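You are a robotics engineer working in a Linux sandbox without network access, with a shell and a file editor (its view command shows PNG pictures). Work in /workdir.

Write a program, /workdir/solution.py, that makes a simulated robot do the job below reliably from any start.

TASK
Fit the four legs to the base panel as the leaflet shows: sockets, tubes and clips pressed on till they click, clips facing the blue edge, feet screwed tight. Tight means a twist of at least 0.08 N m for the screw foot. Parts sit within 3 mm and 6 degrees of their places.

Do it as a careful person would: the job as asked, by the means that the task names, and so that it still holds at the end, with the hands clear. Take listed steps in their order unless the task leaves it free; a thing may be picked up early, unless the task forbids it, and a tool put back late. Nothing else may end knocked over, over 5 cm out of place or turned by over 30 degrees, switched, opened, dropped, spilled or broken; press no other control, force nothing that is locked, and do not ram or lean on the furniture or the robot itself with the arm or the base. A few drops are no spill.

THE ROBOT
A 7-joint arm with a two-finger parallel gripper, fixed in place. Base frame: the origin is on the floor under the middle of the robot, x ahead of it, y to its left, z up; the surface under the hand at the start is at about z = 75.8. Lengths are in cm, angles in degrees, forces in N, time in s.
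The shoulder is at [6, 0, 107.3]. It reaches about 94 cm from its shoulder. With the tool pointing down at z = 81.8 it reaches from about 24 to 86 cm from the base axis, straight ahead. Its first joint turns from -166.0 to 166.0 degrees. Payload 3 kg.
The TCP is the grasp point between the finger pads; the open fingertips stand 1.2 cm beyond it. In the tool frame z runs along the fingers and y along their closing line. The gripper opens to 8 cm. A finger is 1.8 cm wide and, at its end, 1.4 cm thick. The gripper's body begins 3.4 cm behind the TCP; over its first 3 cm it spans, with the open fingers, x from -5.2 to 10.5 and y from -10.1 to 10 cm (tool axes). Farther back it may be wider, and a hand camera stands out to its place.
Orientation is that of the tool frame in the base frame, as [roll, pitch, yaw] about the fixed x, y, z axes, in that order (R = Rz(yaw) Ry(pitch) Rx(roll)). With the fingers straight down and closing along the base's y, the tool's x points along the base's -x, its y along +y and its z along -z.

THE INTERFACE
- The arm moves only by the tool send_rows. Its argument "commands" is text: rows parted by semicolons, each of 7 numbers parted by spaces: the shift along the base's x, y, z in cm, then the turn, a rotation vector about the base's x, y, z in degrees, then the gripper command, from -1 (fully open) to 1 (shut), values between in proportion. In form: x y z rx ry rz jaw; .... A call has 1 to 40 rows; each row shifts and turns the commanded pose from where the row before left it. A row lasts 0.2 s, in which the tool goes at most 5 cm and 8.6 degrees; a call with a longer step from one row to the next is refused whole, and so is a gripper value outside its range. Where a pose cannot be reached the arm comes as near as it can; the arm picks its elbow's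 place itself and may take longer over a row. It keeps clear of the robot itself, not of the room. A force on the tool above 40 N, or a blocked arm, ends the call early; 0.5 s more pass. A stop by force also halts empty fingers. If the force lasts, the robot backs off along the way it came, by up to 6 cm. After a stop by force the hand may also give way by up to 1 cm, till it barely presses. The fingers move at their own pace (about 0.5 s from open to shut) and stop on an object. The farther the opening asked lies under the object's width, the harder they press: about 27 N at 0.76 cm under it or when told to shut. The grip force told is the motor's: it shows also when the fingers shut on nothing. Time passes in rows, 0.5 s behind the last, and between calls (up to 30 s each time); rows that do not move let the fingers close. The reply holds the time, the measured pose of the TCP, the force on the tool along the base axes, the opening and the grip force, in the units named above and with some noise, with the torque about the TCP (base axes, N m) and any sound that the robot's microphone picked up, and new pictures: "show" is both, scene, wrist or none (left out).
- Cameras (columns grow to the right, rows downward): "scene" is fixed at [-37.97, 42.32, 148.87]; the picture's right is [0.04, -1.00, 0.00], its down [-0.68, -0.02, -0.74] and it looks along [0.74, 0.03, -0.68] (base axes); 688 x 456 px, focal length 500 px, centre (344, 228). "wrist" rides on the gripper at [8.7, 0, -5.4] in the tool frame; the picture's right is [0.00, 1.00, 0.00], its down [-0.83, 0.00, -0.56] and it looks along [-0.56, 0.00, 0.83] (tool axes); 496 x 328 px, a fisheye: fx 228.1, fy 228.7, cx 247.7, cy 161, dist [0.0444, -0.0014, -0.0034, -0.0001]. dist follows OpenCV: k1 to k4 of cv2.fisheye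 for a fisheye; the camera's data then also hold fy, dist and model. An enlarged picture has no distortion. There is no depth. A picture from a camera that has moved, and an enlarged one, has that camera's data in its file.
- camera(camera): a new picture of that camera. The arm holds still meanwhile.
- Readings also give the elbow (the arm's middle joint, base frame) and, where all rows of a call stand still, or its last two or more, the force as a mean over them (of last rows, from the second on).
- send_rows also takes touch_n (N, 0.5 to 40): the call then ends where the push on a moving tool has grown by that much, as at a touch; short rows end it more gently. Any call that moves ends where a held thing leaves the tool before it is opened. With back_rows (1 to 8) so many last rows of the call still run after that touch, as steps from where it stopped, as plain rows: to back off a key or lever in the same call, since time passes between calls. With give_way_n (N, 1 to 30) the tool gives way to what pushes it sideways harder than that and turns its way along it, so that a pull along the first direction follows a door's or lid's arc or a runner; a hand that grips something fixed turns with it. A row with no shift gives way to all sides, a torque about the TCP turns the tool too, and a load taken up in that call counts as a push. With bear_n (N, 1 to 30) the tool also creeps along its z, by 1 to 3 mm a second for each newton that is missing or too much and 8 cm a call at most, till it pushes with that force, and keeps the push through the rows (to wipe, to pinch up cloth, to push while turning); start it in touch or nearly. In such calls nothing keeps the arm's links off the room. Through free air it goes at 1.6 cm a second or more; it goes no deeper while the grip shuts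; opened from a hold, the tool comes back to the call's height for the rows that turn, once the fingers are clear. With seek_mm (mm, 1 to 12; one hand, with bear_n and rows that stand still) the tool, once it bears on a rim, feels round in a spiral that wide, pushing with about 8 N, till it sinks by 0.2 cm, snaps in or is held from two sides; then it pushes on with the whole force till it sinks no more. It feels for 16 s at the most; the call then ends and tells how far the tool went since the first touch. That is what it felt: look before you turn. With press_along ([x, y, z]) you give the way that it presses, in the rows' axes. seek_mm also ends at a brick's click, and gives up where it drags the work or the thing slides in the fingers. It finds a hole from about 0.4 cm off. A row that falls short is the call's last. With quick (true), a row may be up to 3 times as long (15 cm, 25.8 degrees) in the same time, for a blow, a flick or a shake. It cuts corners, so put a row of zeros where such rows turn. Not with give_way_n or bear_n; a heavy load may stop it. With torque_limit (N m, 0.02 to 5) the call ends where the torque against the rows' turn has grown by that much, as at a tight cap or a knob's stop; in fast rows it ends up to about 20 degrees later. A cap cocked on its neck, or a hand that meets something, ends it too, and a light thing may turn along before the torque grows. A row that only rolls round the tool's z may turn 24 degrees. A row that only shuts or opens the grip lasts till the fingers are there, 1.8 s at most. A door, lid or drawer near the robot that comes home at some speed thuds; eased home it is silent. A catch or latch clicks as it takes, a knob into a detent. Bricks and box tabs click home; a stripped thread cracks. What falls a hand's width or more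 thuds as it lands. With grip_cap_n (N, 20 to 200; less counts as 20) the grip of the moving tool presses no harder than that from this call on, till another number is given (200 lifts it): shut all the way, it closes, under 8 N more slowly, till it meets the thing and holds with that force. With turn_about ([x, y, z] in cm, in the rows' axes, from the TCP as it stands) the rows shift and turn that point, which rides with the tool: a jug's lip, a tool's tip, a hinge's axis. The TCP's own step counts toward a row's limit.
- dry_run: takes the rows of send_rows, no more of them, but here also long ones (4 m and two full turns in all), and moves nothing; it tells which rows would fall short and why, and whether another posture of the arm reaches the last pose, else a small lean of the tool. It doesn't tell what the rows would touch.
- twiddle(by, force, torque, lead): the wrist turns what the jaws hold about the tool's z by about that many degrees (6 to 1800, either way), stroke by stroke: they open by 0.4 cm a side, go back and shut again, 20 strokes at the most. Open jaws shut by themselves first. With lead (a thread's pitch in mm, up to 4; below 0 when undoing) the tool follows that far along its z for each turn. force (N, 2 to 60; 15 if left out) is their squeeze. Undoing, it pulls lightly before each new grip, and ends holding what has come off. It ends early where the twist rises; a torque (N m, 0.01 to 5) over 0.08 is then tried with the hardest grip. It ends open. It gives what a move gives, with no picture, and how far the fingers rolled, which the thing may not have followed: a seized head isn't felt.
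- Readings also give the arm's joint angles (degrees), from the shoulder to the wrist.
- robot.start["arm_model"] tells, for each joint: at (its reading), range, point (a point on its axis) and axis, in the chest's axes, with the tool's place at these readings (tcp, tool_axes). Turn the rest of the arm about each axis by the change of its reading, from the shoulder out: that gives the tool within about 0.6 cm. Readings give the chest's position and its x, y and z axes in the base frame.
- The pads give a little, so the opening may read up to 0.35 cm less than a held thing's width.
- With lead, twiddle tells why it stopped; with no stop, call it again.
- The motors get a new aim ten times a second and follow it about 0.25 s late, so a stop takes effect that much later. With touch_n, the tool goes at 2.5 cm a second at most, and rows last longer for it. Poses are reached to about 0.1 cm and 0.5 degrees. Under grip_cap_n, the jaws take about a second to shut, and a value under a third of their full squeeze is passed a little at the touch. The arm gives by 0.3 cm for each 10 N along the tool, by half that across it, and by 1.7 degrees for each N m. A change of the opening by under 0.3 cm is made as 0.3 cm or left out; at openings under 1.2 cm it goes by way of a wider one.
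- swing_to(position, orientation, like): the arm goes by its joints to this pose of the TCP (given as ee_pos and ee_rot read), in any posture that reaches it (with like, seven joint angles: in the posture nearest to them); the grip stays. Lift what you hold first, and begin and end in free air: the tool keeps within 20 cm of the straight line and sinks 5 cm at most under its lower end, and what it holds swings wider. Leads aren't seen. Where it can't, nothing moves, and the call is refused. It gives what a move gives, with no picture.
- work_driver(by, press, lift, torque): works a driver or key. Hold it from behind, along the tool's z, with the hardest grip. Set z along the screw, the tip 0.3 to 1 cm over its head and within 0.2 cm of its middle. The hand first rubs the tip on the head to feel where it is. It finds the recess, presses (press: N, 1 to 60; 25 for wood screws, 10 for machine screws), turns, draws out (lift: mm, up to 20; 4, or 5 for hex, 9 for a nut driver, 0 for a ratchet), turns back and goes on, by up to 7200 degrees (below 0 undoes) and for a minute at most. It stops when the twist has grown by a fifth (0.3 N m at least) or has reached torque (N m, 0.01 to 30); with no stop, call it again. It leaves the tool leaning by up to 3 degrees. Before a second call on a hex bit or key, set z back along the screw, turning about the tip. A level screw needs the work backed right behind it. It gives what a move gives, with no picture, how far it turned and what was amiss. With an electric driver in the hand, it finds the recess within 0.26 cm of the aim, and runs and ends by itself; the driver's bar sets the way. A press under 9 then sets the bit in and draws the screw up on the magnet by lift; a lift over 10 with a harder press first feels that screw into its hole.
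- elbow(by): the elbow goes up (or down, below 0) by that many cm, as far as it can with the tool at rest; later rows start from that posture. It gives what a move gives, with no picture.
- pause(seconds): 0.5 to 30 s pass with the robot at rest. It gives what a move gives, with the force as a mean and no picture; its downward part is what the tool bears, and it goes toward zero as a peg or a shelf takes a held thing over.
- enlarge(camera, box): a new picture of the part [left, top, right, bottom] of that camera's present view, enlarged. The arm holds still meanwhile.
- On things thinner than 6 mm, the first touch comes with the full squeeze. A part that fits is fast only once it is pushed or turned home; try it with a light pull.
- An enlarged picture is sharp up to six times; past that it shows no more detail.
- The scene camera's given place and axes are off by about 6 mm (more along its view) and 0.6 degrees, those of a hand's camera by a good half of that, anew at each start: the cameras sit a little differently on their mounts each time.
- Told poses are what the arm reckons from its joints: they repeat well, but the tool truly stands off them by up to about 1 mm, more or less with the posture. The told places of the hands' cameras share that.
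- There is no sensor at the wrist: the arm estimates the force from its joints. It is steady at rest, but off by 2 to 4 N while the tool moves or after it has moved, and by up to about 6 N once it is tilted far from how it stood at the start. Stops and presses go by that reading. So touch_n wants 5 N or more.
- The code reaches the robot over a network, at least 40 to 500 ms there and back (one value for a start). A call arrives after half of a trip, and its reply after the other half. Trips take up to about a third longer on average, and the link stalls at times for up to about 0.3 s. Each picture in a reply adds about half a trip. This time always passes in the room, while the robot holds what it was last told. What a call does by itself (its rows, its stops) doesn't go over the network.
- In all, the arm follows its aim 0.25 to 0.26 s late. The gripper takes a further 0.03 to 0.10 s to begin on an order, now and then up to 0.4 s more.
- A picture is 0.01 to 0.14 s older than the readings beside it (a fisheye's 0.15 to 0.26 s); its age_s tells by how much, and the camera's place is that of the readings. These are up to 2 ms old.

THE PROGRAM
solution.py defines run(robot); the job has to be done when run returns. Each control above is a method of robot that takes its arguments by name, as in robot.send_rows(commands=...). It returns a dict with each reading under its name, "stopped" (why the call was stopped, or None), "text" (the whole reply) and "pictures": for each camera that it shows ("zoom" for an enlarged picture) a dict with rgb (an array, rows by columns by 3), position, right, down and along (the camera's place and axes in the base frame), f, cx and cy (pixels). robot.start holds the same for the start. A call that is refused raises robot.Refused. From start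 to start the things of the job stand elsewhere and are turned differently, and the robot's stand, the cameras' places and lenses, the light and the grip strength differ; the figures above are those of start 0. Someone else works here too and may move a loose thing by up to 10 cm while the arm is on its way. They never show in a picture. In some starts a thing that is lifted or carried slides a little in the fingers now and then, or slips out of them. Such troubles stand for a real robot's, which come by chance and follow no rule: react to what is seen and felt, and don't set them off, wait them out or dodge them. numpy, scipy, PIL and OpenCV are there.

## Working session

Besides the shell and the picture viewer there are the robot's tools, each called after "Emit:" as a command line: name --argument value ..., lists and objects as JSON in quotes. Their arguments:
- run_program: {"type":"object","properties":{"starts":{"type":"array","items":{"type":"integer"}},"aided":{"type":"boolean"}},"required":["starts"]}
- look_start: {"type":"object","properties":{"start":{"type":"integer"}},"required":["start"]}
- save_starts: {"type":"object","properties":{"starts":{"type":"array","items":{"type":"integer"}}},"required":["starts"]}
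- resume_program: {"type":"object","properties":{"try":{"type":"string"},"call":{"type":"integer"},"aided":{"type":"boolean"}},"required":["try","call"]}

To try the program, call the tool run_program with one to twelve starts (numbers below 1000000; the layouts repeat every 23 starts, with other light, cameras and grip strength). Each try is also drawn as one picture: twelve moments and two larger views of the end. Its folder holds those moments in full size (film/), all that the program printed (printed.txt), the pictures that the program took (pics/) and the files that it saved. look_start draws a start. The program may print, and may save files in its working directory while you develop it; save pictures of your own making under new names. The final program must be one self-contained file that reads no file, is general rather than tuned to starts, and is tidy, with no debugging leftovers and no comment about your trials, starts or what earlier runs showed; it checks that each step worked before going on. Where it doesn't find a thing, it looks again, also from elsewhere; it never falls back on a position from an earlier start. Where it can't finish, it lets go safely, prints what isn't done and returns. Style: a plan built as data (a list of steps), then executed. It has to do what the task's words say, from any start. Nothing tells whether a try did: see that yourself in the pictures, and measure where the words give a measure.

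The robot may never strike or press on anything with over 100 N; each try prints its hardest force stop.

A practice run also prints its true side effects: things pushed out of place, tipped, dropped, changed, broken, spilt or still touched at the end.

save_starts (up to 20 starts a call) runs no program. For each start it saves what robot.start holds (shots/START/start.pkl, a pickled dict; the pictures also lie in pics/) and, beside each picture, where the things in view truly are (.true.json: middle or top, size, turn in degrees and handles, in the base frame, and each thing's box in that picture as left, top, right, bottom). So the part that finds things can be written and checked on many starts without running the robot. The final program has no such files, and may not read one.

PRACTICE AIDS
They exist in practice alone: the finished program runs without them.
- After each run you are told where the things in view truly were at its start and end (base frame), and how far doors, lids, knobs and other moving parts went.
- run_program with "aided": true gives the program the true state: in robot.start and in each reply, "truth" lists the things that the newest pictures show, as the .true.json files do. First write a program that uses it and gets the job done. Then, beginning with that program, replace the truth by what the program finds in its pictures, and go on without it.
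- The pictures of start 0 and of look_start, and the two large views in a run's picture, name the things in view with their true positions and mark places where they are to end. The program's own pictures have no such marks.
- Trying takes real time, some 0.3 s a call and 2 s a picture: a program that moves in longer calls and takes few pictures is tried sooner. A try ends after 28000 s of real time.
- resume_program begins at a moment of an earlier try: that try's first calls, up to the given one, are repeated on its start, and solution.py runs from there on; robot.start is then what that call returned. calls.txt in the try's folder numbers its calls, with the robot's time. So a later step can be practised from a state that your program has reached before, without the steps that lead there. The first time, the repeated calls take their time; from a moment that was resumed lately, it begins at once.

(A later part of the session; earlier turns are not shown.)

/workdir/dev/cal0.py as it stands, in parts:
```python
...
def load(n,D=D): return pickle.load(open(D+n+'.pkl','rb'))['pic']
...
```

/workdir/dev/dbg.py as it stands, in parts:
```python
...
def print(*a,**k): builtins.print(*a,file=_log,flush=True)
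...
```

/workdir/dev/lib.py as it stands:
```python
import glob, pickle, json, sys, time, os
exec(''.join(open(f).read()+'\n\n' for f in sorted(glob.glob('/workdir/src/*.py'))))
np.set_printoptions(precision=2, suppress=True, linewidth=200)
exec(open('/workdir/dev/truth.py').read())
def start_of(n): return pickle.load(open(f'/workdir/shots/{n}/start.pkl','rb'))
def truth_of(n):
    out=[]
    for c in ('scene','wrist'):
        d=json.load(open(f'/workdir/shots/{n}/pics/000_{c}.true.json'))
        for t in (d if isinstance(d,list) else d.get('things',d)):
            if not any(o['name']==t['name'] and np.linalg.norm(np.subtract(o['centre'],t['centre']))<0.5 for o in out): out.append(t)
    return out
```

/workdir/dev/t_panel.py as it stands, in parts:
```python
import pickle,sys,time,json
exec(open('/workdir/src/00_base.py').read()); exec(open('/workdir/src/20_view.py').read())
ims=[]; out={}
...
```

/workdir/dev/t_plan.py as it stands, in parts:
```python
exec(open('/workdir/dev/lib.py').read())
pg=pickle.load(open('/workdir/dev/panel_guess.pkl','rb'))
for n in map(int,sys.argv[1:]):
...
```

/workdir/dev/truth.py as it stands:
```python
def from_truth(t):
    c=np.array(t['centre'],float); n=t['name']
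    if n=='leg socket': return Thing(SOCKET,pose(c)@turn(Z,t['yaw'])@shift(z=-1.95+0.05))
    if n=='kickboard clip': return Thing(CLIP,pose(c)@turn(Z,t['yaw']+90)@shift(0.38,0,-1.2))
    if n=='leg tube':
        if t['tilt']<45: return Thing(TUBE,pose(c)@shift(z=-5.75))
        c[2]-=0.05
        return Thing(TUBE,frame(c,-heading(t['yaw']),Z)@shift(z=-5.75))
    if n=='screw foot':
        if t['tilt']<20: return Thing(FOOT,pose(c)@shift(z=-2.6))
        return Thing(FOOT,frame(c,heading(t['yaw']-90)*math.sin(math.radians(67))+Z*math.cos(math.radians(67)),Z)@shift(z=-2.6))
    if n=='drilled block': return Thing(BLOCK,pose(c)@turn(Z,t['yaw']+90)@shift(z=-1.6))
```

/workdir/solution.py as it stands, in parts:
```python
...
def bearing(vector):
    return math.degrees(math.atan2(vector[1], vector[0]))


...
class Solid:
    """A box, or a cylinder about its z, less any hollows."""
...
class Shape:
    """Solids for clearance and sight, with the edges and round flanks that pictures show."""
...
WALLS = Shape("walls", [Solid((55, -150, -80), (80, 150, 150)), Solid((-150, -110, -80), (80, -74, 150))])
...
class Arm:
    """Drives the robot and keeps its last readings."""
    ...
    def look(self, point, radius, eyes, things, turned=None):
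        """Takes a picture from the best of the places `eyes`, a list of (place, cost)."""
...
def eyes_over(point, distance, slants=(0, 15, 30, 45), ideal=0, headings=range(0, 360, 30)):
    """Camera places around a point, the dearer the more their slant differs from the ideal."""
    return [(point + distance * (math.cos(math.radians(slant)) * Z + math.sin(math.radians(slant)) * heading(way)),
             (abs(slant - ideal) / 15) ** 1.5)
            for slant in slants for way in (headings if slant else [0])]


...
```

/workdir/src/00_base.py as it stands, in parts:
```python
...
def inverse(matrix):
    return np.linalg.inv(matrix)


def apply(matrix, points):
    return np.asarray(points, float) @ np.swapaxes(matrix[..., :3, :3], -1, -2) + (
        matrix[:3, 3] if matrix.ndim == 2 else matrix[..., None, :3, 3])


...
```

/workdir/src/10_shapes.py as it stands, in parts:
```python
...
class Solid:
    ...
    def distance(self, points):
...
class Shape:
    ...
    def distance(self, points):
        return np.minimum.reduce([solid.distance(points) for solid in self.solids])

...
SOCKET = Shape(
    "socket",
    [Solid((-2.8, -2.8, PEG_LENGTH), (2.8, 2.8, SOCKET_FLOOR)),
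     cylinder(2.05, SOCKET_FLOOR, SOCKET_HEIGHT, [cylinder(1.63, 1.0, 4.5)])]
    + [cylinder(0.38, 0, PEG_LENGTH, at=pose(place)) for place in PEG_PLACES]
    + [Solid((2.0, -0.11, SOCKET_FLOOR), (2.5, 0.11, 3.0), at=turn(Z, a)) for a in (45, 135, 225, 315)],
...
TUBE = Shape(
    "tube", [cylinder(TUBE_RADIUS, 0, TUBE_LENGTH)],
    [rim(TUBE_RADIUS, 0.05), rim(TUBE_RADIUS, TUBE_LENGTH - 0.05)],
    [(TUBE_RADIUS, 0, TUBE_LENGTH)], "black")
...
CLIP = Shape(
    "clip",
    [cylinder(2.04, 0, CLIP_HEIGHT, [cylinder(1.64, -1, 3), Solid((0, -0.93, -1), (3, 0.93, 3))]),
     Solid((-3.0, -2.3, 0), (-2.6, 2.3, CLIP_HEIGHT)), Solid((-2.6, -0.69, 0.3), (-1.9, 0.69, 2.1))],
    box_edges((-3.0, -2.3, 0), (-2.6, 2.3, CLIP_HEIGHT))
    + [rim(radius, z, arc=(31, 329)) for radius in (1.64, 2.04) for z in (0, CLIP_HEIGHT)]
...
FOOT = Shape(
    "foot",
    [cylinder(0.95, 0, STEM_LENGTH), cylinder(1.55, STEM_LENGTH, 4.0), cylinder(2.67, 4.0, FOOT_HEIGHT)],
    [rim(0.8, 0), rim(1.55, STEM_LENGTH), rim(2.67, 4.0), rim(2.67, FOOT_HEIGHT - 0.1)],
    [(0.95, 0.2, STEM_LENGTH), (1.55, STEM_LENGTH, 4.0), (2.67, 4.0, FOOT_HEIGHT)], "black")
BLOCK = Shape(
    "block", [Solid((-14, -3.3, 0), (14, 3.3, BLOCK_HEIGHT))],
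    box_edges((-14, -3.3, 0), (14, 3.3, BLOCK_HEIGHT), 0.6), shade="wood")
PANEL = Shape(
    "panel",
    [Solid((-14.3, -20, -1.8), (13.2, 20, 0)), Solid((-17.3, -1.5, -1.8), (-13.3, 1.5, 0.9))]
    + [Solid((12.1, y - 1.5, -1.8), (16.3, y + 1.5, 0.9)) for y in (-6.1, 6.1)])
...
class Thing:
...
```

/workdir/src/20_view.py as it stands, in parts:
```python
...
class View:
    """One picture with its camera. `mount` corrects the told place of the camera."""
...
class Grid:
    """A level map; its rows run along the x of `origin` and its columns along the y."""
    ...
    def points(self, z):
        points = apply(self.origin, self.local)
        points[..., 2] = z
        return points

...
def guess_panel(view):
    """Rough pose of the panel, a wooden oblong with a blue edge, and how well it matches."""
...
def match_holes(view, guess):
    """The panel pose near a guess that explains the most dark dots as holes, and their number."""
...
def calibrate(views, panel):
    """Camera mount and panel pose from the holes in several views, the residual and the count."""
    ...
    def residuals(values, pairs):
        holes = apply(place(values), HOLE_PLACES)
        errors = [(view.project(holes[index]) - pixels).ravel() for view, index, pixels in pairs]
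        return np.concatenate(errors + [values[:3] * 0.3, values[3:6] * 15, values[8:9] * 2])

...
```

View /tmp/m.png

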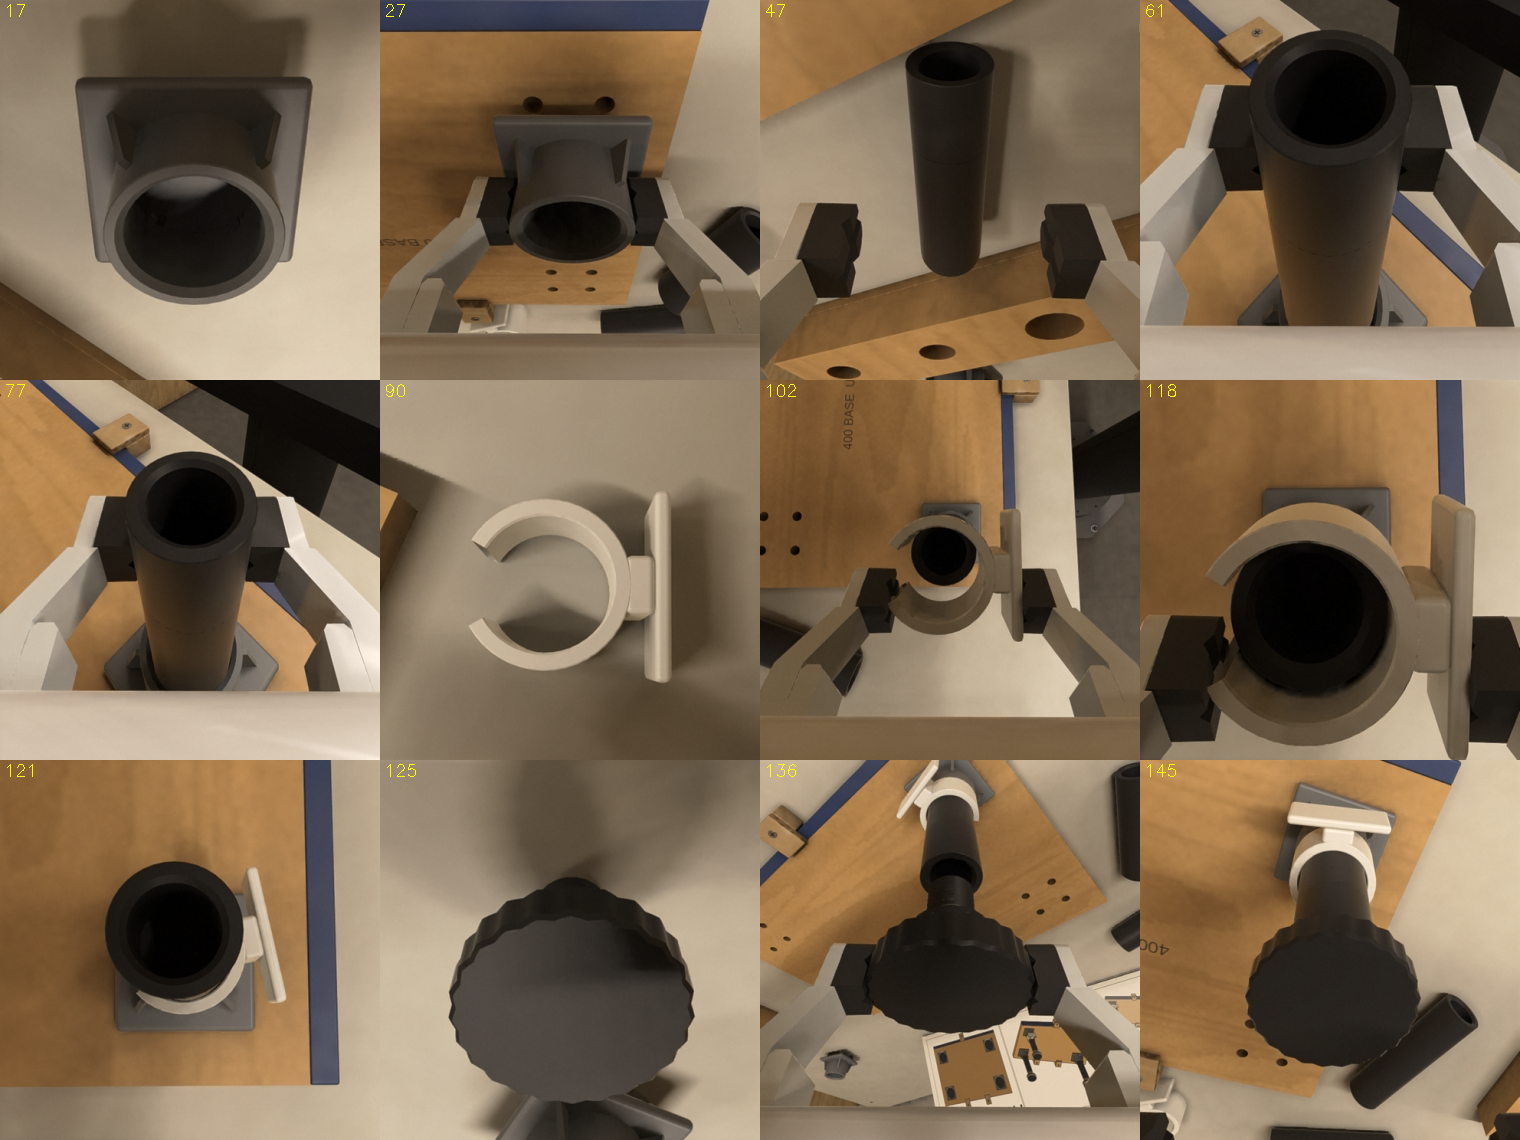

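```bash
cd /workdir && cat > /tmp/t.py <<'EOF'
exec(open('/workdir/dev/lib.py').read())
pg=pickle.load(open('/workdir/dev/panel_guess.pkl','rb'))
import matplotlib
EOF
cat > dev/maps.py <<'EOF'
exec(open('/workdir/dev/lib.py').read())
pg=pickle.load(open('/workdir/dev/panel_guess.pkl','rb'))
ims=[];uv=[]
for n in map(int,sys.argv[1:]):
    panel=pg[n]; things=[t for t in map(from_truth,truth_of(n)) if t]+[Thing(PANEL,panel)]
    g=Grid(panel,(-24,36),(-66,66),0.18); im=np.full(g.local.shape[:2]+(3,),200,np.uint8)
    P=g.points(0); r=np.hypot(P[...,0]-6,P[...,1]); im[(abs(r-80)<0.1)|(abs(r-89)<0.1)|(abs(r-30)<0.1)]=(0,0,255); im[g.local[...,0]<-21]=90
    for t in sorted(things,key=lambda t:t.shape not in (PANEL,BLOCK)):
        m=np.zeros(im.shape[:2],bool)
        for z in (74.5,75.5,76.5,77.5,78.6): m|=t.distance(g.points(z))<0
        im[m]={SOCKET:(110,110,110),TUBE:(0,0,0),CLIP:(255,255,255),FOOT:(60,0,60)}.get(t.shape,(60,140,200))
        if t.shape is TUBE: im[np.linalg.norm(g.points(75.5)-apply(t.pose,[0,0,11]),axis=-1)<0.8]=(0,255,0)
        if t.shape not in(PANEL,BLOCK): uv.append(apply(inverse(panel),t.middle))
    im=im[::-1,::-1].copy(); cv2.putText(im,str(n),(5,25),0,0.9,(255,0,0),2); ims.append(im)
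uv=np.array(uv); print(uv.min(0),uv.max(0))
while len(ims)%2: ims.append(ims[0]*0)
cv2.imwrite('/tmp/m.png',np.vstack([np.hstack(ims[i:i+2]) for i in range(0,len(ims),2)]))
EOF
python3 dev/maps.py $(seq 0 19); python3 dev/maps.py 4 7 9 13 14 16 5 8
```

```text
[-21.   -53.93  -0.6 ] [31.7  52.67  3.9 ]
[-19.   -53.93  -0.6 ] [29.7 52.5  1.4]
```

View /tmp/m.png

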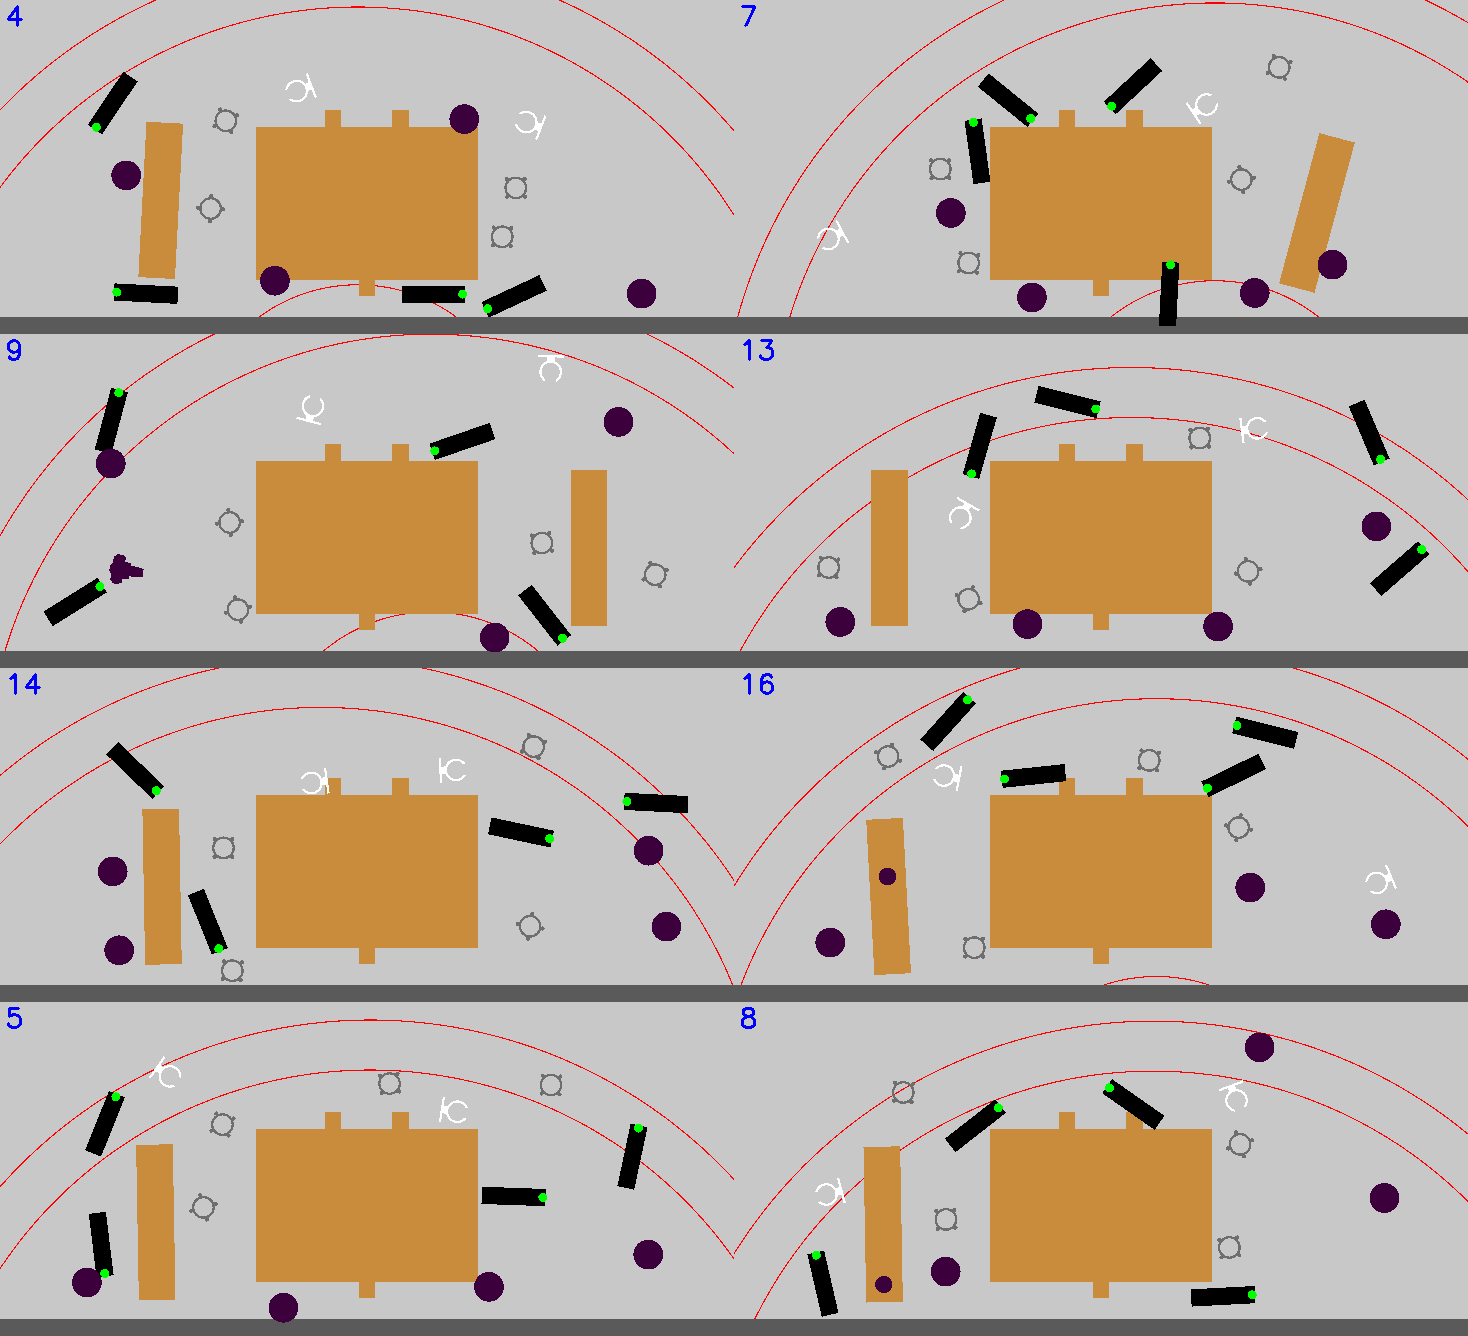

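```bash
cd /workdir && python3 - <<'EOF'
s=open('src/20_view.py').read()
s=s.replace("values[8:9] * 2])","values[8:9] * 40])")
open('src/20_view.py','w').write(s)
EOF
cat > dev/e7.py <<'EOF'
def run(robot):
    arm=Arm(robot); t0=time.time()
    panel,sc=guess_panel(View(robot.start['pictures']['scene']))
    keep=Thing(Shape('zone',[Solid((20,-45,-2),(55,50,32)),Solid((-21,-65,-2),(35,65,11))]),panel)
    things=[keep,Thing(WALLS,panel)]
    b=bearing(panel[:3,0]); views=[]
    for u,v,h,rad,slant,roll in((-3,0,34,22,0,0),(-5,10,25,14,0,120),(-5,-10,25,14,0,240),(0,0,32,22,25,180)):
        p=apply(panel,[u,v,0])
        views.append(arm.look(p,rad,eyes_over(p,h,(0,12,25),slant),things,b+roll))
        if len(views)==1: panel,n=match_holes(views[0],panel); print('holes',n)
    arm.mount,panel,res,used=calibrate(views,panel); print('cal',arm.mount[:3,3],res,used,panel[:3,3],bearing(panel[:3,0]))
    for u,vs in((-10,(-46,-23,0,23,46)),(16,(44,22,0,-22,-44))):
        for v in vs:
            p=apply(panel,[u,v,0])
            try: views.append(arm.look(p,24,eyes_over(p,36),things))
            except Trouble as e: print('no look',u,v,e)
    arm.mount,panel,res,used=calibrate(views,panel); print('cal',arm.mount[:3,3],res,used,panel[:3,3],bearing(panel[:3,0]))
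    pickle.dump(dict(panel=panel,mount=arm.mount,start=robot.start),open('cal.pkl','wb'))
    print(time.time()-t0)
EOF
cat src/*.py dev/dbg.py dev/e7.py > solution.py
```

```text
(no output)
```

Emit:
run_program --starts '[0,4,5,7,8,9,11,13,14,16]'

```text
start 0: the program ran to its end; ended at 57 s after 44 calls; force stops 0; side effects: none; picture: runs/011_start0/film.png
truly, at the start (base frame, cm): leg socket middle [24.1, 45.2, 75.9], turned 61.0 degrees; leg socket middle [80.2, -1.1, 75.9], turned -65.0 degrees; leg socket middle [47.9, 65.7, 75.9], turned 77.0 degrees; leg socket middle [71.0, 44.5, 75.9], turned 104.0 degrees; leg tube middle [16.1, 67.1, 75.6], turned 42.0 degrees; leg tube middle [47.5, 11.1, 75.6], turned -146.0 degrees; leg tube middle [6.1, 60.3, 75.6], turned 82.0 degrees; leg tube middle [87.9, 21.5, 75.6], turned -45.0 degrees; kickboard clip middle [30.2, 53.7, 75.2], turned 48.0 degrees; kickboard clip middle [78.0, 26.5, 75.2], turned -180.0 degrees; screw foot middle [23.8, 78.8, 76.6], turned -54.0 degrees; screw foot middle [92.4, 8.8, 76.6], turned -131.0 degrees; screw foot middle [11.2, 49.7, 75.9], turned -3.0 degrees; screw foot middle [42.7, 19.1, 76.6], turned -165.0 degrees; drilled block middle [22.9, 62.4, 75.6], turned -47.0 degrees
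truly, at the end (base frame, cm): leg socket middle [24.1, 45.2, 75.9], turned 61.0 degrees; leg socket middle [80.2, -1.1, 75.9], turned -65.0 degrees; leg socket middle [47.9, 65.7, 75.9], turned 77.0 degrees; leg socket middle [71.0, 44.5, 75.9], turned 104.0 degrees; leg tube middle [16.1, 67.1, 75.6], turned 42.0 degrees; leg tube middle [47.5, 11.1, 75.6], turned -146.0 degrees; leg tube middle [6.1, 60.3, 75.6], turned 82.0 degrees; leg tube middle [87.9, 21.5, 75.6], turned -45.0 degrees; kickboard clip middle [30.2, 53.7, 75.2], turned 48.0 degrees; kickboard clip middle [78.0, 26.5, 75.2], turned -180.0 degrees; screw foot middle [23.8, 78.8, 76.6], turned -54.0 degrees; screw foot middle [92.4, 8.8, 76.6], turned -131.0 degrees; screw foot middle [11.2, 49.7, 75.9], turned -3.0 degrees; screw foot middle [42.7, 19.1, 76.6], turned -165.0 degrees; drilled block middle [75.0, 6.4, 75.6], turned -45.0 degrees

start 4: the program ran to its end; ended at 55 s after 45 calls; force stops 0; side effects: none; picture: runs/011_start4/film.png
truly, at the start (base frame, cm): leg socket middle [15.6, 50.2, 75.9], turned 90.0 degrees; leg socket middle [58.9, 16.2, 75.9], turned 49.0 degrees; leg socket middle [28.2, 60.1, 75.9], turned -61.0 degrees; leg socket middle [51.2, 11.3, 75.9], turned -44.0 degrees; leg tube middle [-3.3, 46.6, 75.6], turned -45.0 degrees; leg tube middle [35.1, 11.9, 75.6], turned 138.0 degrees; leg tube middle [15.2, 76.1, 75.6], turned 14.0 degrees; leg tube middle [45.6, 1.9, 75.6], turned -17.0 degrees; kickboard clip middle [41.6, 55.4, 75.2], turned 69.0 degrees; kickboard clip middle [68.4, 23.4, 75.2], turned 27.0 degrees; screw foot middle [8.3, 64.8, 76.6], turned 124.0 degrees; screw foot middle [63.0, -13.1, 76.6], turned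 -70.0 degrees; screw foot middle [15.5, 32.8, 76.6], turned 120.0 degrees; screw foot middle [60.3, 31.6, 76.6], turned -113.0 degrees; drilled block middle [9.9, 57.3, 75.6], turned -45.0 degrees
truly, at the end (base frame, cm): leg socket middle [15.6, 50.2, 75.9], turned 90.0 degrees; leg socket middle [58.9, 16.2, 75.9], turned 49.0 degrees; leg socket middle [28.2, 60.1, 75.9], turned -61.0 degrees; leg socket middle [51.2, 11.3, 75.9], turned -44.0 degrees; leg tube middle [-3.3, 46.6, 75.6], turned -45.0 degrees; leg tube middle [35.1, 11.9, 75.6], turned 138.0 degrees; leg tube middle [15.2, 76.1, 75.6], turned 14.0 degrees; leg tube middle [45.6, 1.9, 75.6], turned -17.0 degrees; kickboard clip middle [41.6, 55.4, 75.2], turned 69.0 degrees; kickboard clip middle [68.4, 23.4, 75.2], turned 27.0 degrees; screw foot middle [8.3, 64.8, 76.6], turned 124.0 degrees; screw foot middle [63.0, -13.1, 76.6], turned -70.0 degrees; screw foot middle [15.5, 32.8, 76.6], turned 120.0 degrees; screw foot middle [60.3, 31.6, 76.6], turned -113.0 degrees; drilled block middle [64.3, 2.8, 75.6], turned -45.0 degrees

start 5: the program ran to its end; ended at 58 s after 44 calls; force stops 0; side effects: none; picture: runs/011_start5/film.png
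truly, at the start (base frame, cm): leg socket middle [38.0, 67.9, 75.9], turned 118.0 degrees; leg socket middle [84.2, 30.3, 75.9], turned -139.0 degrees; leg socket middle [24.9, 60.0, 75.9], turned 14.0 degrees; leg socket middle [64.2, 51.4, 75.9], turned -130.0 degrees; leg tube middle [23.4, 83.2, 75.6], turned -158.0 degrees; leg tube middle [85.1, 10.8, 75.6], turned -148.0 degrees; leg tube middle [7.3, 68.6, 75.6], turned 51.0 degrees; leg tube middle [65.1, 21.2, 75.6], turned 132.0 degrees; kickboard clip middle [37.6, 81.1, 75.2], turned -171.0 degrees; kickboard clip middle [68.8, 39.4, 75.2], turned -145.0 degrees; screw foot middle [0.6, 65.7, 76.6], turned -20.0 degrees; screw foot middle [50.3, 13.1, 76.6], turned -156.0 degrees; screw foot middle [21.9, 37.1, 76.6], turned -16.0 degrees; screw foot middle [74.4, -3.5, 76.6], turned -150.0 degrees; drilled block middle [17.0, 64.3, 75.6], turned -45.0 degrees
truly, at the end (base frame, cm): leg socket middle [38.0, 67.9, 75.9], turned 118.0 degrees; leg socket middle [84.2, 30.3, 75.9], turned -139.0 degrees; leg socket middle [24.9, 60.0, 75.9], turned 14.0 degrees; leg socket middle [64.2, 51.4, 75.9], turned -130.0 degrees; leg tube middle [23.4, 83.2, 75.6], turned -158.0 degrees; leg tube middle [85.1, 10.8, 75.6], turned -148.0 degrees; leg tube middle [7.3, 68.6, 75.6], turned 51.0 degrees; leg tube middle [65.1, 21.2, 75.6], turned 132.0 degrees; kickboard clip middle [37.6, 81.1, 75.2], turned -171.0 degrees; kickboard clip middle [68.8, 39.4, 75.2], turned -145.0 degrees; screw foot middle [0.6, 65.7, 76.6], turned -20.0 degrees; screw foot middle [50.3, 13.1, 76.6], turned -156.0 degrees; screw foot middle [21.9, 37.1, 76.6], turned -16.0 degrees; screw foot middle [74.4, -3.5, 76.6],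 turned -150.0 degrees; drilled block middle [71.4, 9.9, 75.6], turned -45.0 degrees

start 7: the program ran to its end; ended at 68 s after 46 calls; force stops 0; side effects: none; picture: runs/011_start7/film.png
truly, at the start (base frame, cm): leg socket middle [39.2, 44.3, 75.9], turned -5.0 degrees; leg socket middle [54.2, -4.8, 75.9], turned 54.0 degrees; leg socket middle [56.1, 49.4, 75.9], turned -89.0 degrees; leg socket middle [74.4, -11.6, 75.9], turned -19.0 degrees; leg tube middle [68.5, 37.2, 75.6], turned 51.0 degrees; leg tube middle [33.6, 8.2, 75.5], turned 177.0 degrees; leg tube middle [59.3, 42.7, 75.6], turned -172.0 degrees; leg tube middle [71.0, 14.7, 75.6], turned -47.0 degrees; kickboard clip middle [43.7, 69.2, 75.2], turned 28.0 degrees; kickboard clip middle [67.5, 1.8, 75.2], turned -146.0 degrees; screw foot middle [48.2, 47.5, 76.6], turned 104.0 degrees; screw foot middle [33.8, -7.2, 76.6], turned -140.0 degrees; screw foot middle [33.0, 32.9, 76.6], turned 79.0 degrees; screw foot middle [38.9, -21.2, 76.6], turned -117.0 degrees; drilled block middle [48.2, -18.4, 75.6], turned -105.0 degrees
truly, at the end (base frame, cm): leg socket middle [39.2, 44.3, 75.9], turned -5.0 degrees; leg socket middle [54.2, -4.8, 75.9], turned 54.0 degrees; leg socket middle [56.1, 49.4, 75.9], turned -89.0 degrees; leg socket middle [74.4, -11.6, 75.9], turned -19.0 degrees; leg tube middle [68.5, 37.2, 75.6], turned 51.0 degrees; leg tube middle [33.6, 8.2, 75.5], turned 177.0 degrees; leg tube middle [59.3, 42.7, 75.6], turned -172.0 degrees; leg tube middle [71.0, 14.7, 75.6], turned -47.0 degrees; kickboard clip middle [43.7, 69.2, 75.2], turned 28.0 degrees; kickboard clip middle [67.5, 1.8, 75.2], turned -146.0 degrees; screw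 foot middle [48.2, 47.5, 76.6], turned 104.0 degrees; screw foot middle [33.8, -7.2, 76.6], turned -140.0 degrees; screw foot middle [33.0, 32.9, 76.6], turned 79.0 degrees; screw foot middle [38.9, -21.2, 76.6], turned -117.0 degrees; drilled block middle [48.2, -18.4, 75.6], turned -105.0 degrees

start 8: the program ran to its end; ended at 54 s after 45 calls; force stops 0; side effects: none; picture: runs/011_start8/film.png
truly, at the start (base frame, cm): leg socket middle [18.4, 63.9, 75.9], turned 48.0 degrees; leg socket middle [50.2, 23.7, 75.9], turned -39.0 degrees; leg socket middle [29.5, 85.3, 75.9], turned -140.0 degrees; leg socket middle [64.9, 35.2, 75.9], turned 18.0 degrees; leg tube middle [-5.3, 71.8, 75.6], turned -123.0 degrees; leg tube middle [56.7, 54.0, 75.6], turned -81.0 degrees; leg tube middle [34.2, 71.8, 75.6], turned 172.0 degrees; leg tube middle [43.1, 18.4, 75.6], turned 137.0 degrees; kickboard clip middle [7.0, 82.3, 75.2], turned 59.0 degrees; kickboard clip middle [70.3, 41.5, 75.2], turned 154.0 degrees; screw foot middle [2.2, 63.8, 77.2], turned -45.0 degrees; screw foot middle [76.0, 9.8, 76.6], turned 63.0 degrees; screw foot middle [11.6, 57.4, 76.6], turned 80.0 degrees; screw foot middle [79.9, 44.8, 76.6], turned 90.0 degrees; drilled block middle [9.9, 71.4, 75.6], turned -45.0 degrees
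truly, at the end (base frame, cm): leg socket middle [18.4, 63.9, 75.9], turned 48.0 degrees; leg socket middle [50.2, 23.7, 75.9], turned -39.0 degrees; leg socket middle [29.5, 85.3, 75.9], turned -140.0 degrees; leg socket middle [64.9, 35.2, 75.9], turned 18.0 degrees; leg tube middle [-5.3, 71.8, 75.6], turned -123.0 degrees; leg tube middle [56.7, 54.0, 75.6], turned -81.0 degrees; leg tube middle [34.2, 71.8, 75.6], turned 172.0 degrees; leg tube middle [43.1, 18.4, 75.6], turned 137.0 degrees; kickboard clip middle [7.0, 82.3, 75.2], turned 59.0 degrees; kickboard clip middle [70.3, 41.5, 75.2], turned 154.0 degrees; screw foot middle [76.0, 9.8, 76.6], turned 63.0 degrees; screw foot middle [11.6, 57.4, 76.6], turned 80.0 degrees; screw foot middle [79.9, 44.8, 76.6], turned 90.0 degrees; drilled block middle [64.3, 17.0, 75.6], turned -45.0 degrees

start 9: the program ran to its end; ended at 58 s after 48 calls; force stops 0; side effects: none; picture: runs/011_start9/film.png
truly, at the start (base frame, cm): leg socket middle [36.4, 34.7, 75.9], turned 59.0 degrees; leg socket middle [48.4, -20.0, 75.9], turned -172.0 degrees; leg socket middle [52.1, 36.2, 75.9], turned 141.0 degrees; leg socket middle [42.7, -40.4, 75.9], turned -23.0 degrees; leg tube middle [70.4, 57.5, 75.6], turned 165.0 degrees; leg tube middle [35.4, -20.5, 75.6], turned 38.0 degrees; leg tube middle [37.8, 64.0, 75.6], turned 122.0 degrees; leg tube middle [66.7, -5.7, 75.6], turned -71.0 degrees; kickboard clip middle [72.7, 21.3, 75.2], turned -105.0 degrees; kickboard clip middle [79.6, -21.6, 75.2], turned 89.0 degrees; screw foot middle [43.4, 54.4, 75.9], turned 171.0 degrees; screw foot middle [31.4, -11.5, 76.6], turned -50.0 degrees; screw foot middle [62.7, 57.6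, 76.6], turned 6.0 degrees; screw foot middle [70.2, -33.8, 76.6], turned 87.0 degrees; drilled block middle [47.5, -28.5, 75.6], turned -90.0 degrees
truly, at the end (base frame, cm): leg socket middle [36.4, 34.7, 75.9], turned 59.0 degrees; leg socket middle [48.4, -20.0, 75.9], turned -172.0 degrees; leg socket middle [52.1, 36.2, 75.9], turned 141.0 degrees; leg socket middle [42.7, -40.4, 75.9], turned -23.0 degrees; leg tube middle [70.4, 57.5, 75.6], turned 165.0 degrees; leg tube middle [35.4, -20.5, 75.6], turned 38.0 degrees; leg tube middle [37.8, 64.0, 75.6], turned 122.0 degrees; leg tube middle [66.7, -5.7, 75.6], turned -71.0 degrees; kickboard clip middle [72.7, 21.3, 75.2], turned -105.0 degrees; kickboard clip middle [79.6, -21.6, 75.2], turned 89.0 degrees; screw foot middle [43.4, 54.4, 75.9], turned 171.0 degrees; screw foot middle [31.4, -11.5, 76.6], turned -50.0 degrees; screw foot middle [62.7, 57.6, 76.6], turned 6.0 degrees; screw foot middle [70.2, -33.8, 76.6], turned 87.0 degrees; drilled block middle [47.5, -28.5, 75.6], turned -90.0 degrees

start 11: the program ran to its end; ended at 55 s after 48 calls; force stops 0; side effects: none; picture: runs/011_start11/film.png
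truly, at the start (base frame, cm): leg socket middle [42.0, 57.1, 75.9], turned -170.0 degrees; leg socket middle [43.1, -19.0, 75.9], turned 111.0 degrees; leg socket middle [52.4, 32.6, 75.9], turned -51.0 degrees; leg socket middle [71.0, -43.3, 75.9], turned 124.0 degrees; leg tube middle [75.4, 39.6, 75.6], turned 177.0 degrees; leg tube middle [74.9, -25.4, 75.6], turned -127.0 degrees; leg tube middle [79.0, 31.3, 75.6], turned 172.0 degrees; leg tube middle [50.3, -17.1, 79.7], turned 164.0 degrees; kickboard clip middle [62.6, 35.5, 75.2], turned 87.0 degrees; kickboard clip middle [62.3, -21.1, 75.2], turned -92.0 degrees; screw foot middle [39.9, 32.4, 76.6], turned -159.0 degrees; screw foot middle [41.8, -42.2, 76.6], turned 125.0 degrees; screw foot middle [62.6, 54.7, 76.6], turned 29.0 degrees; screw foot middle [50.7, -43.5, 76.6], turned -89.0 degrees; drilled block middle [52.5, -33.5, 75.6], turned -90.0 degrees
truly, at the end (base frame, cm): leg socket middle [42.0, 57.1, 75.9], turned -170.0 degrees; leg socket middle [43.1, -19.0, 75.9], turned 111.0 degrees; leg socket middle [52.4, 32.6, 75.9], turned -51.0 degrees; leg socket middle [71.0, -43.3, 75.9], turned 124.0 degrees; leg tube middle [75.4, 39.6, 75.6], turned 177.0 degrees; leg tube middle [74.9, -25.4, 75.6], turned -127.0 degrees; leg tube middle [79.0, 31.3, 75.6], turned 172.0 degrees; leg tube middle [50.3, -17.1, 79.7], turned 164.0 degrees; kickboard clip middle [62.6, 35.5, 75.2], turned 87.0 degrees; kickboard clip middle [62.3, -21.1, 75.2], turned -92.0 degrees; screw foot middle [39.9, 32.4, 76.6], turned -159.0 degrees; screw foot middle [41.8, -42.2, 76.6], turned 125.0 degrees; screw foot middle [62.6, 54.7, 76.6], turned 29.0 degrees; screw foot middle [50.7, -43.5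, 76.6], turned -89.0 degrees; drilled block middle [52.5, -33.5, 75.6], turned -90.0 degrees

start 13: the program ran to its end; ended at 61 s after 48 calls; force stops 0; side effects: none; picture: runs/011_start13/film.png
truly, at the start (base frame, cm): leg socket middle [59.0, 54.5, 75.9], turned 174.0 degrees; leg socket middle [58.3, -21.0, 75.9], turned -125.0 degrees; leg socket middle [53.3, 29.3, 75.9], turned -154.0 degrees; leg socket middle [82.3, -12.3, 75.9], turned 3.0 degrees; leg tube middle [88.8, 11.5, 75.6], turned 76.0 degrees; leg tube middle [58.8, -48.3, 75.6], turned 131.0 degrees; leg tube middle [80.9, 27.3, 75.6], turned -16.0 degrees; leg tube middle [83.3, -42.8, 75.6], turned 23.0 degrees; kickboard clip middle [68.3, 30.6, 75.2], turned 60.0 degrees; kickboard clip middle [84.0, -22.3, 75.2], turned -173.0 degrees; screw foot middle [48.8, 18.7, 76.6], turned -171.0 degrees; screw foot middle [66.4, -44.1, 76.6], turned 70.0 degrees; screw foot middle [49.2, 52.4, 76.6], turned -113.0 degrees; screw foot middle [48.4, -15.6, 76.6], turned 111.0 degrees; drilled block middle [62.5, 43.5, 75.6], turned -90.0 degrees
truly, at the end (base frame, cm): leg socket middle [59.0, 54.5, 75.9], turned 174.0 degrees; leg socket middle [58.3, -21.0, 75.9], turned -125.0 degrees; leg socket middle [53.3, 29.3, 75.9], turned -154.0 degrees; leg socket middle [82.3, -12.3, 75.9], turned 3.0 degrees; leg tube middle [88.8, 11.5, 75.6], turned 76.0 degrees; leg tube middle [58.8, -48.3, 75.6], turned 131.0 degrees; leg tube middle [80.9, 27.3, 75.6], turned -16.0 degrees; leg tube middle [83.3, -42.8, 75.6], turned 23.0 degrees; kickboard clip middle [68.3, 30.6, 75.2], turned 60.0 degrees; kickboard clip middle [84.0, -22.3, 75.2], turned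 -173.0 degrees; screw foot middle [48.8, 18.7, 76.6], turned -171.0 degrees; screw foot middle [66.4, -44.1, 76.6], turned 70.0 degrees; screw foot middle [49.2, 52.4, 76.6], turned -113.0 degrees; screw foot middle [48.4, -15.6, 76.6], turned 111.0 degrees; drilled block middle [62.5, -33.5, 75.6], turned -90.0 degrees

start 14: the program ran to its end; ended at 60 s after 46 calls; force stops 0; side effects: none; picture: runs/011_start14/film.png
truly, at the start (base frame, cm): leg socket middle [18.4, 34.1, 75.9], turned -140.0 degrees; leg socket middle [61.4, 1.1, 75.9], turned -101.0 degrees; leg socket middle [33.2, 50.6, 75.9], turned 44.0 degrees; leg socket middle [85.1, 23.1, 75.9], turned 112.0 degrees; leg tube middle [21.7, 43.4, 75.6], turned 66.0 degrees; leg tube middle [72.4, 14.0, 75.6], turned 122.0 degrees; leg tube middle [32.2, 71.7, 75.6], turned 90.0 degrees; leg tube middle [93.1, 0.2, 75.6], turned -49.0 degrees; kickboard clip middle [52.9, 47.1, 75.2], turned 52.0 degrees; kickboard clip middle [72.1, 30.5, 75.2], turned -134.0 degrees; screw foot middle [6.9, 51.3, 76.6], turned 138.0 degrees; screw foot middle [86.0, -4.8, 76.6], turned 96.0 degrees; screw foot middle [16.3, 62.0, 76.6], turned 88.0 degrees; screw foot middle [78.4, -16.6, 76.6], turned -146.0 degrees; drilled block middle [20.5, 53.7, 75.6], turned -45.0 degrees
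truly, at the end (base frame, cm): leg socket middle [61.4, 1.1, 75.9], turned -101.0 degrees; leg socket middle [85.1, 23.1, 75.9], turned 112.0 degrees; leg tube middle [72.4, 14.0, 75.6], turned 122.0 degrees; leg tube middle [32.2, 71.7, 75.6], turned 90.0 degrees; leg tube middle [93.1, 0.2, 75.6], turned -49.0 degrees; kickboard clip middle [52.9, 47.1, 75.2], turned 52.0 degrees; kickboard clip middle [72.1, 30.5, 75.2], turned -134.0 degrees; screw foot middle [86.0, -4.8, 76.6], turned 96.0 degrees; screw foot middle [16.3, 62.0, 76.6], turned 88.0 degrees; screw foot middle [78.4, -16.6, 76.6], turned -146.0 degrees; drilled block middle [75.0, -0.7, 75.6], turned -45.0 degrees

start 16: the program ran to its end; ended at 55 s after 46 calls; force stops 0; side effects: none; picture: runs/011_start16/film.png
truly, at the start (base frame, cm): leg socket middle [41.2, 32.8, 75.9], turned 90.0 degrees; leg socket middle [62.8, -14.8, 75.9], turned -145.0 degrees; leg socket middle [75.6, 48.3, 75.9], turned 116.0 degrees; leg socket middle [74.9, 1.3, 75.9], turned 173.0 degrees; leg tube middle [72.1, 22.1, 75.6], turned -84.0 degrees; leg tube middle [79.9, -19.6, 75.6], turned -104.0 degrees; leg tube middle [81.9, 37.5, 75.6], turned 138.0 degrees; leg tube middle [72.2, -13.9, 75.6], turned -64.0 degrees; kickboard clip middle [72.1, 37.9, 75.2], turned -11.0 degrees; kickboard clip middle [53.0, -40.0, 75.2], turned 23.0 degrees; screw foot middle [54.0, 48.4, 77.2], turned 141.0 degrees; screw foot middle [52.0, -16.9, 76.6], turned -56.0 degrees; screw foot middle [42.1, 58.7, 76.6], turned 5.0 degrees; screw foot middle [45.4, -41.3, 76.6], turned 3.0 degrees; drilled block middle [50.4, 48.2, 75.6], turned -87.0 degrees
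truly, at the end (base frame, cm): leg socket middle [41.2, 32.8, 75.9], turned 90.0 degrees; leg socket middle [62.8, -14.8, 75.9], turned -145.0 degrees; leg socket middle [75.6, 48.3, 75.9], turned 116.0 degrees; leg socket middle [74.9, 1.3, 75.9], turned 173.0 degrees; leg tube middle [72.1, 22.1, 75.6], turned -84.0 degrees; leg tube middle [79.9, -19.6, 75.6], turned -104.0 degrees; leg tube middle [81.9, 37.5, 75.6], turned 138.0 degrees; leg tube middle [72.2, -13.9, 75.6], turned -64.0 degrees; kickboard clip middle [72.1, 37.9, 75.2], turned -11.0 degrees; kickboard clip middle [53.0, -40.0, 75.2], turned 23.0 degrees; screw foot middle [54.0, 48.4, 77.2], turned 141.0 degrees; screw foot middle [52.0, -16.9, 76.6], turned -56.0 degrees; screw foot middle [42.1, 58.7, 76.6], turned 5.0 degrees; screw foot middle [45.4, -41.3, 76.6], turned 3.0 degrees; drilled block middle [52.5, -28.5, 75.6], turned -90.0 degrees
```

```bash
cd /workdir; for d in $(ls -d runs/* | tail -10); do echo $d $(grep -E '^(cal|holes|no look)' $d/log.txt | tr '\n' ' ' | sed -E 's/([0-9]\.[0-9]{2})[0-9]+/\1/g') $(tail -1 $d/log.txt | cut -c1-5); done
```

```text
runs/011_start0 holes 16 cal [ 0.03 0.16 -0.05] 0.12 4 [49.45 35.35 75.8 ] 45.01 cal [ 0.03 0.13 -0.03] 0.23 10 [49.45 35.36 75.79] 44.99 38.86
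runs/011_start11 holes 16 cal [-0.25 -0.12 0.24] 0.21 4 [55.02 5. 75.8 ] 0.07 cal [-0.27 -0.13 0.24] 0.24 10 [55.03 5. 75.8 ] 0.01 39.94
runs/011_start13 holes 16 cal [-0.07 -0.44 -0.36] 0.09 4 [64.99 4.96 75.81] -0.09 cal [-0.01 -0.45 -0.36] 0.16 10 [64.99 4.96 75.81] -0.01 40.29
runs/011_start14 holes 16 cal [-0.22 -0.27 0.01] 0.18 4 [49.48 28.35 75.8 ] 45.01 cal [-0.22 -0.32 0.02] 0.20 10 [49.48 28.36 75.8 ] 45.06 40.56
runs/011_start16 holes 8 cal [ 0.19 0.11 -0.98] 0.33 4 [54.95 9.99 75.79] -0.07 cal [ 0.15 0.06 -0.98] 0.37 10 [54.97 10.01 75.79] 0.02 39.37
runs/011_start4 holes 16 cal [ 0.16 -0.08 -0.44] 0.18 4 [38.91 31.8 75.81] 45.00 cal [ 0.15 -0.06 -0.42] 0.21 10 [38.91 31.8 75.81] 44.96 39.09
runs/011_start5 holes 16 cal [ 0.25 -0.14 -0.56] 0.25 4 [45.93 38.92 75.8 ] 44.88 cal [ 0.28 -0.11 -0.55] 0.21 10 [45.93 38.92 75.8 ] 44.99 38.79
runs/011_start7 holes 16 cal [-0.3 0.12 -0.1 ] 0.13 3 [49.97 19.91 75.8 ] -0.13 cal [-0.29 0.1 -0.08] 0.19 9 [49.97 19.91 75.8 ] -0.05 44.04
runs/011_start8 holes 15 cal [0. 0.13 0.61] 0.15 4 [38.8 46.02 75.82] 45.01 cal [0.04 0.08 0.53] 0.35 10 [38.81 46.01 75.89] 45.05 38.68
runs/011_start9 holes 16 cal [0.28 0.06 0.1 ] 0.24 4 [49.99 10.05 75.79] 0.10 cal [0.27 0.06 0.11] 0.21 10 [49.99 10.06 75.77] 0.13 39.67
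```

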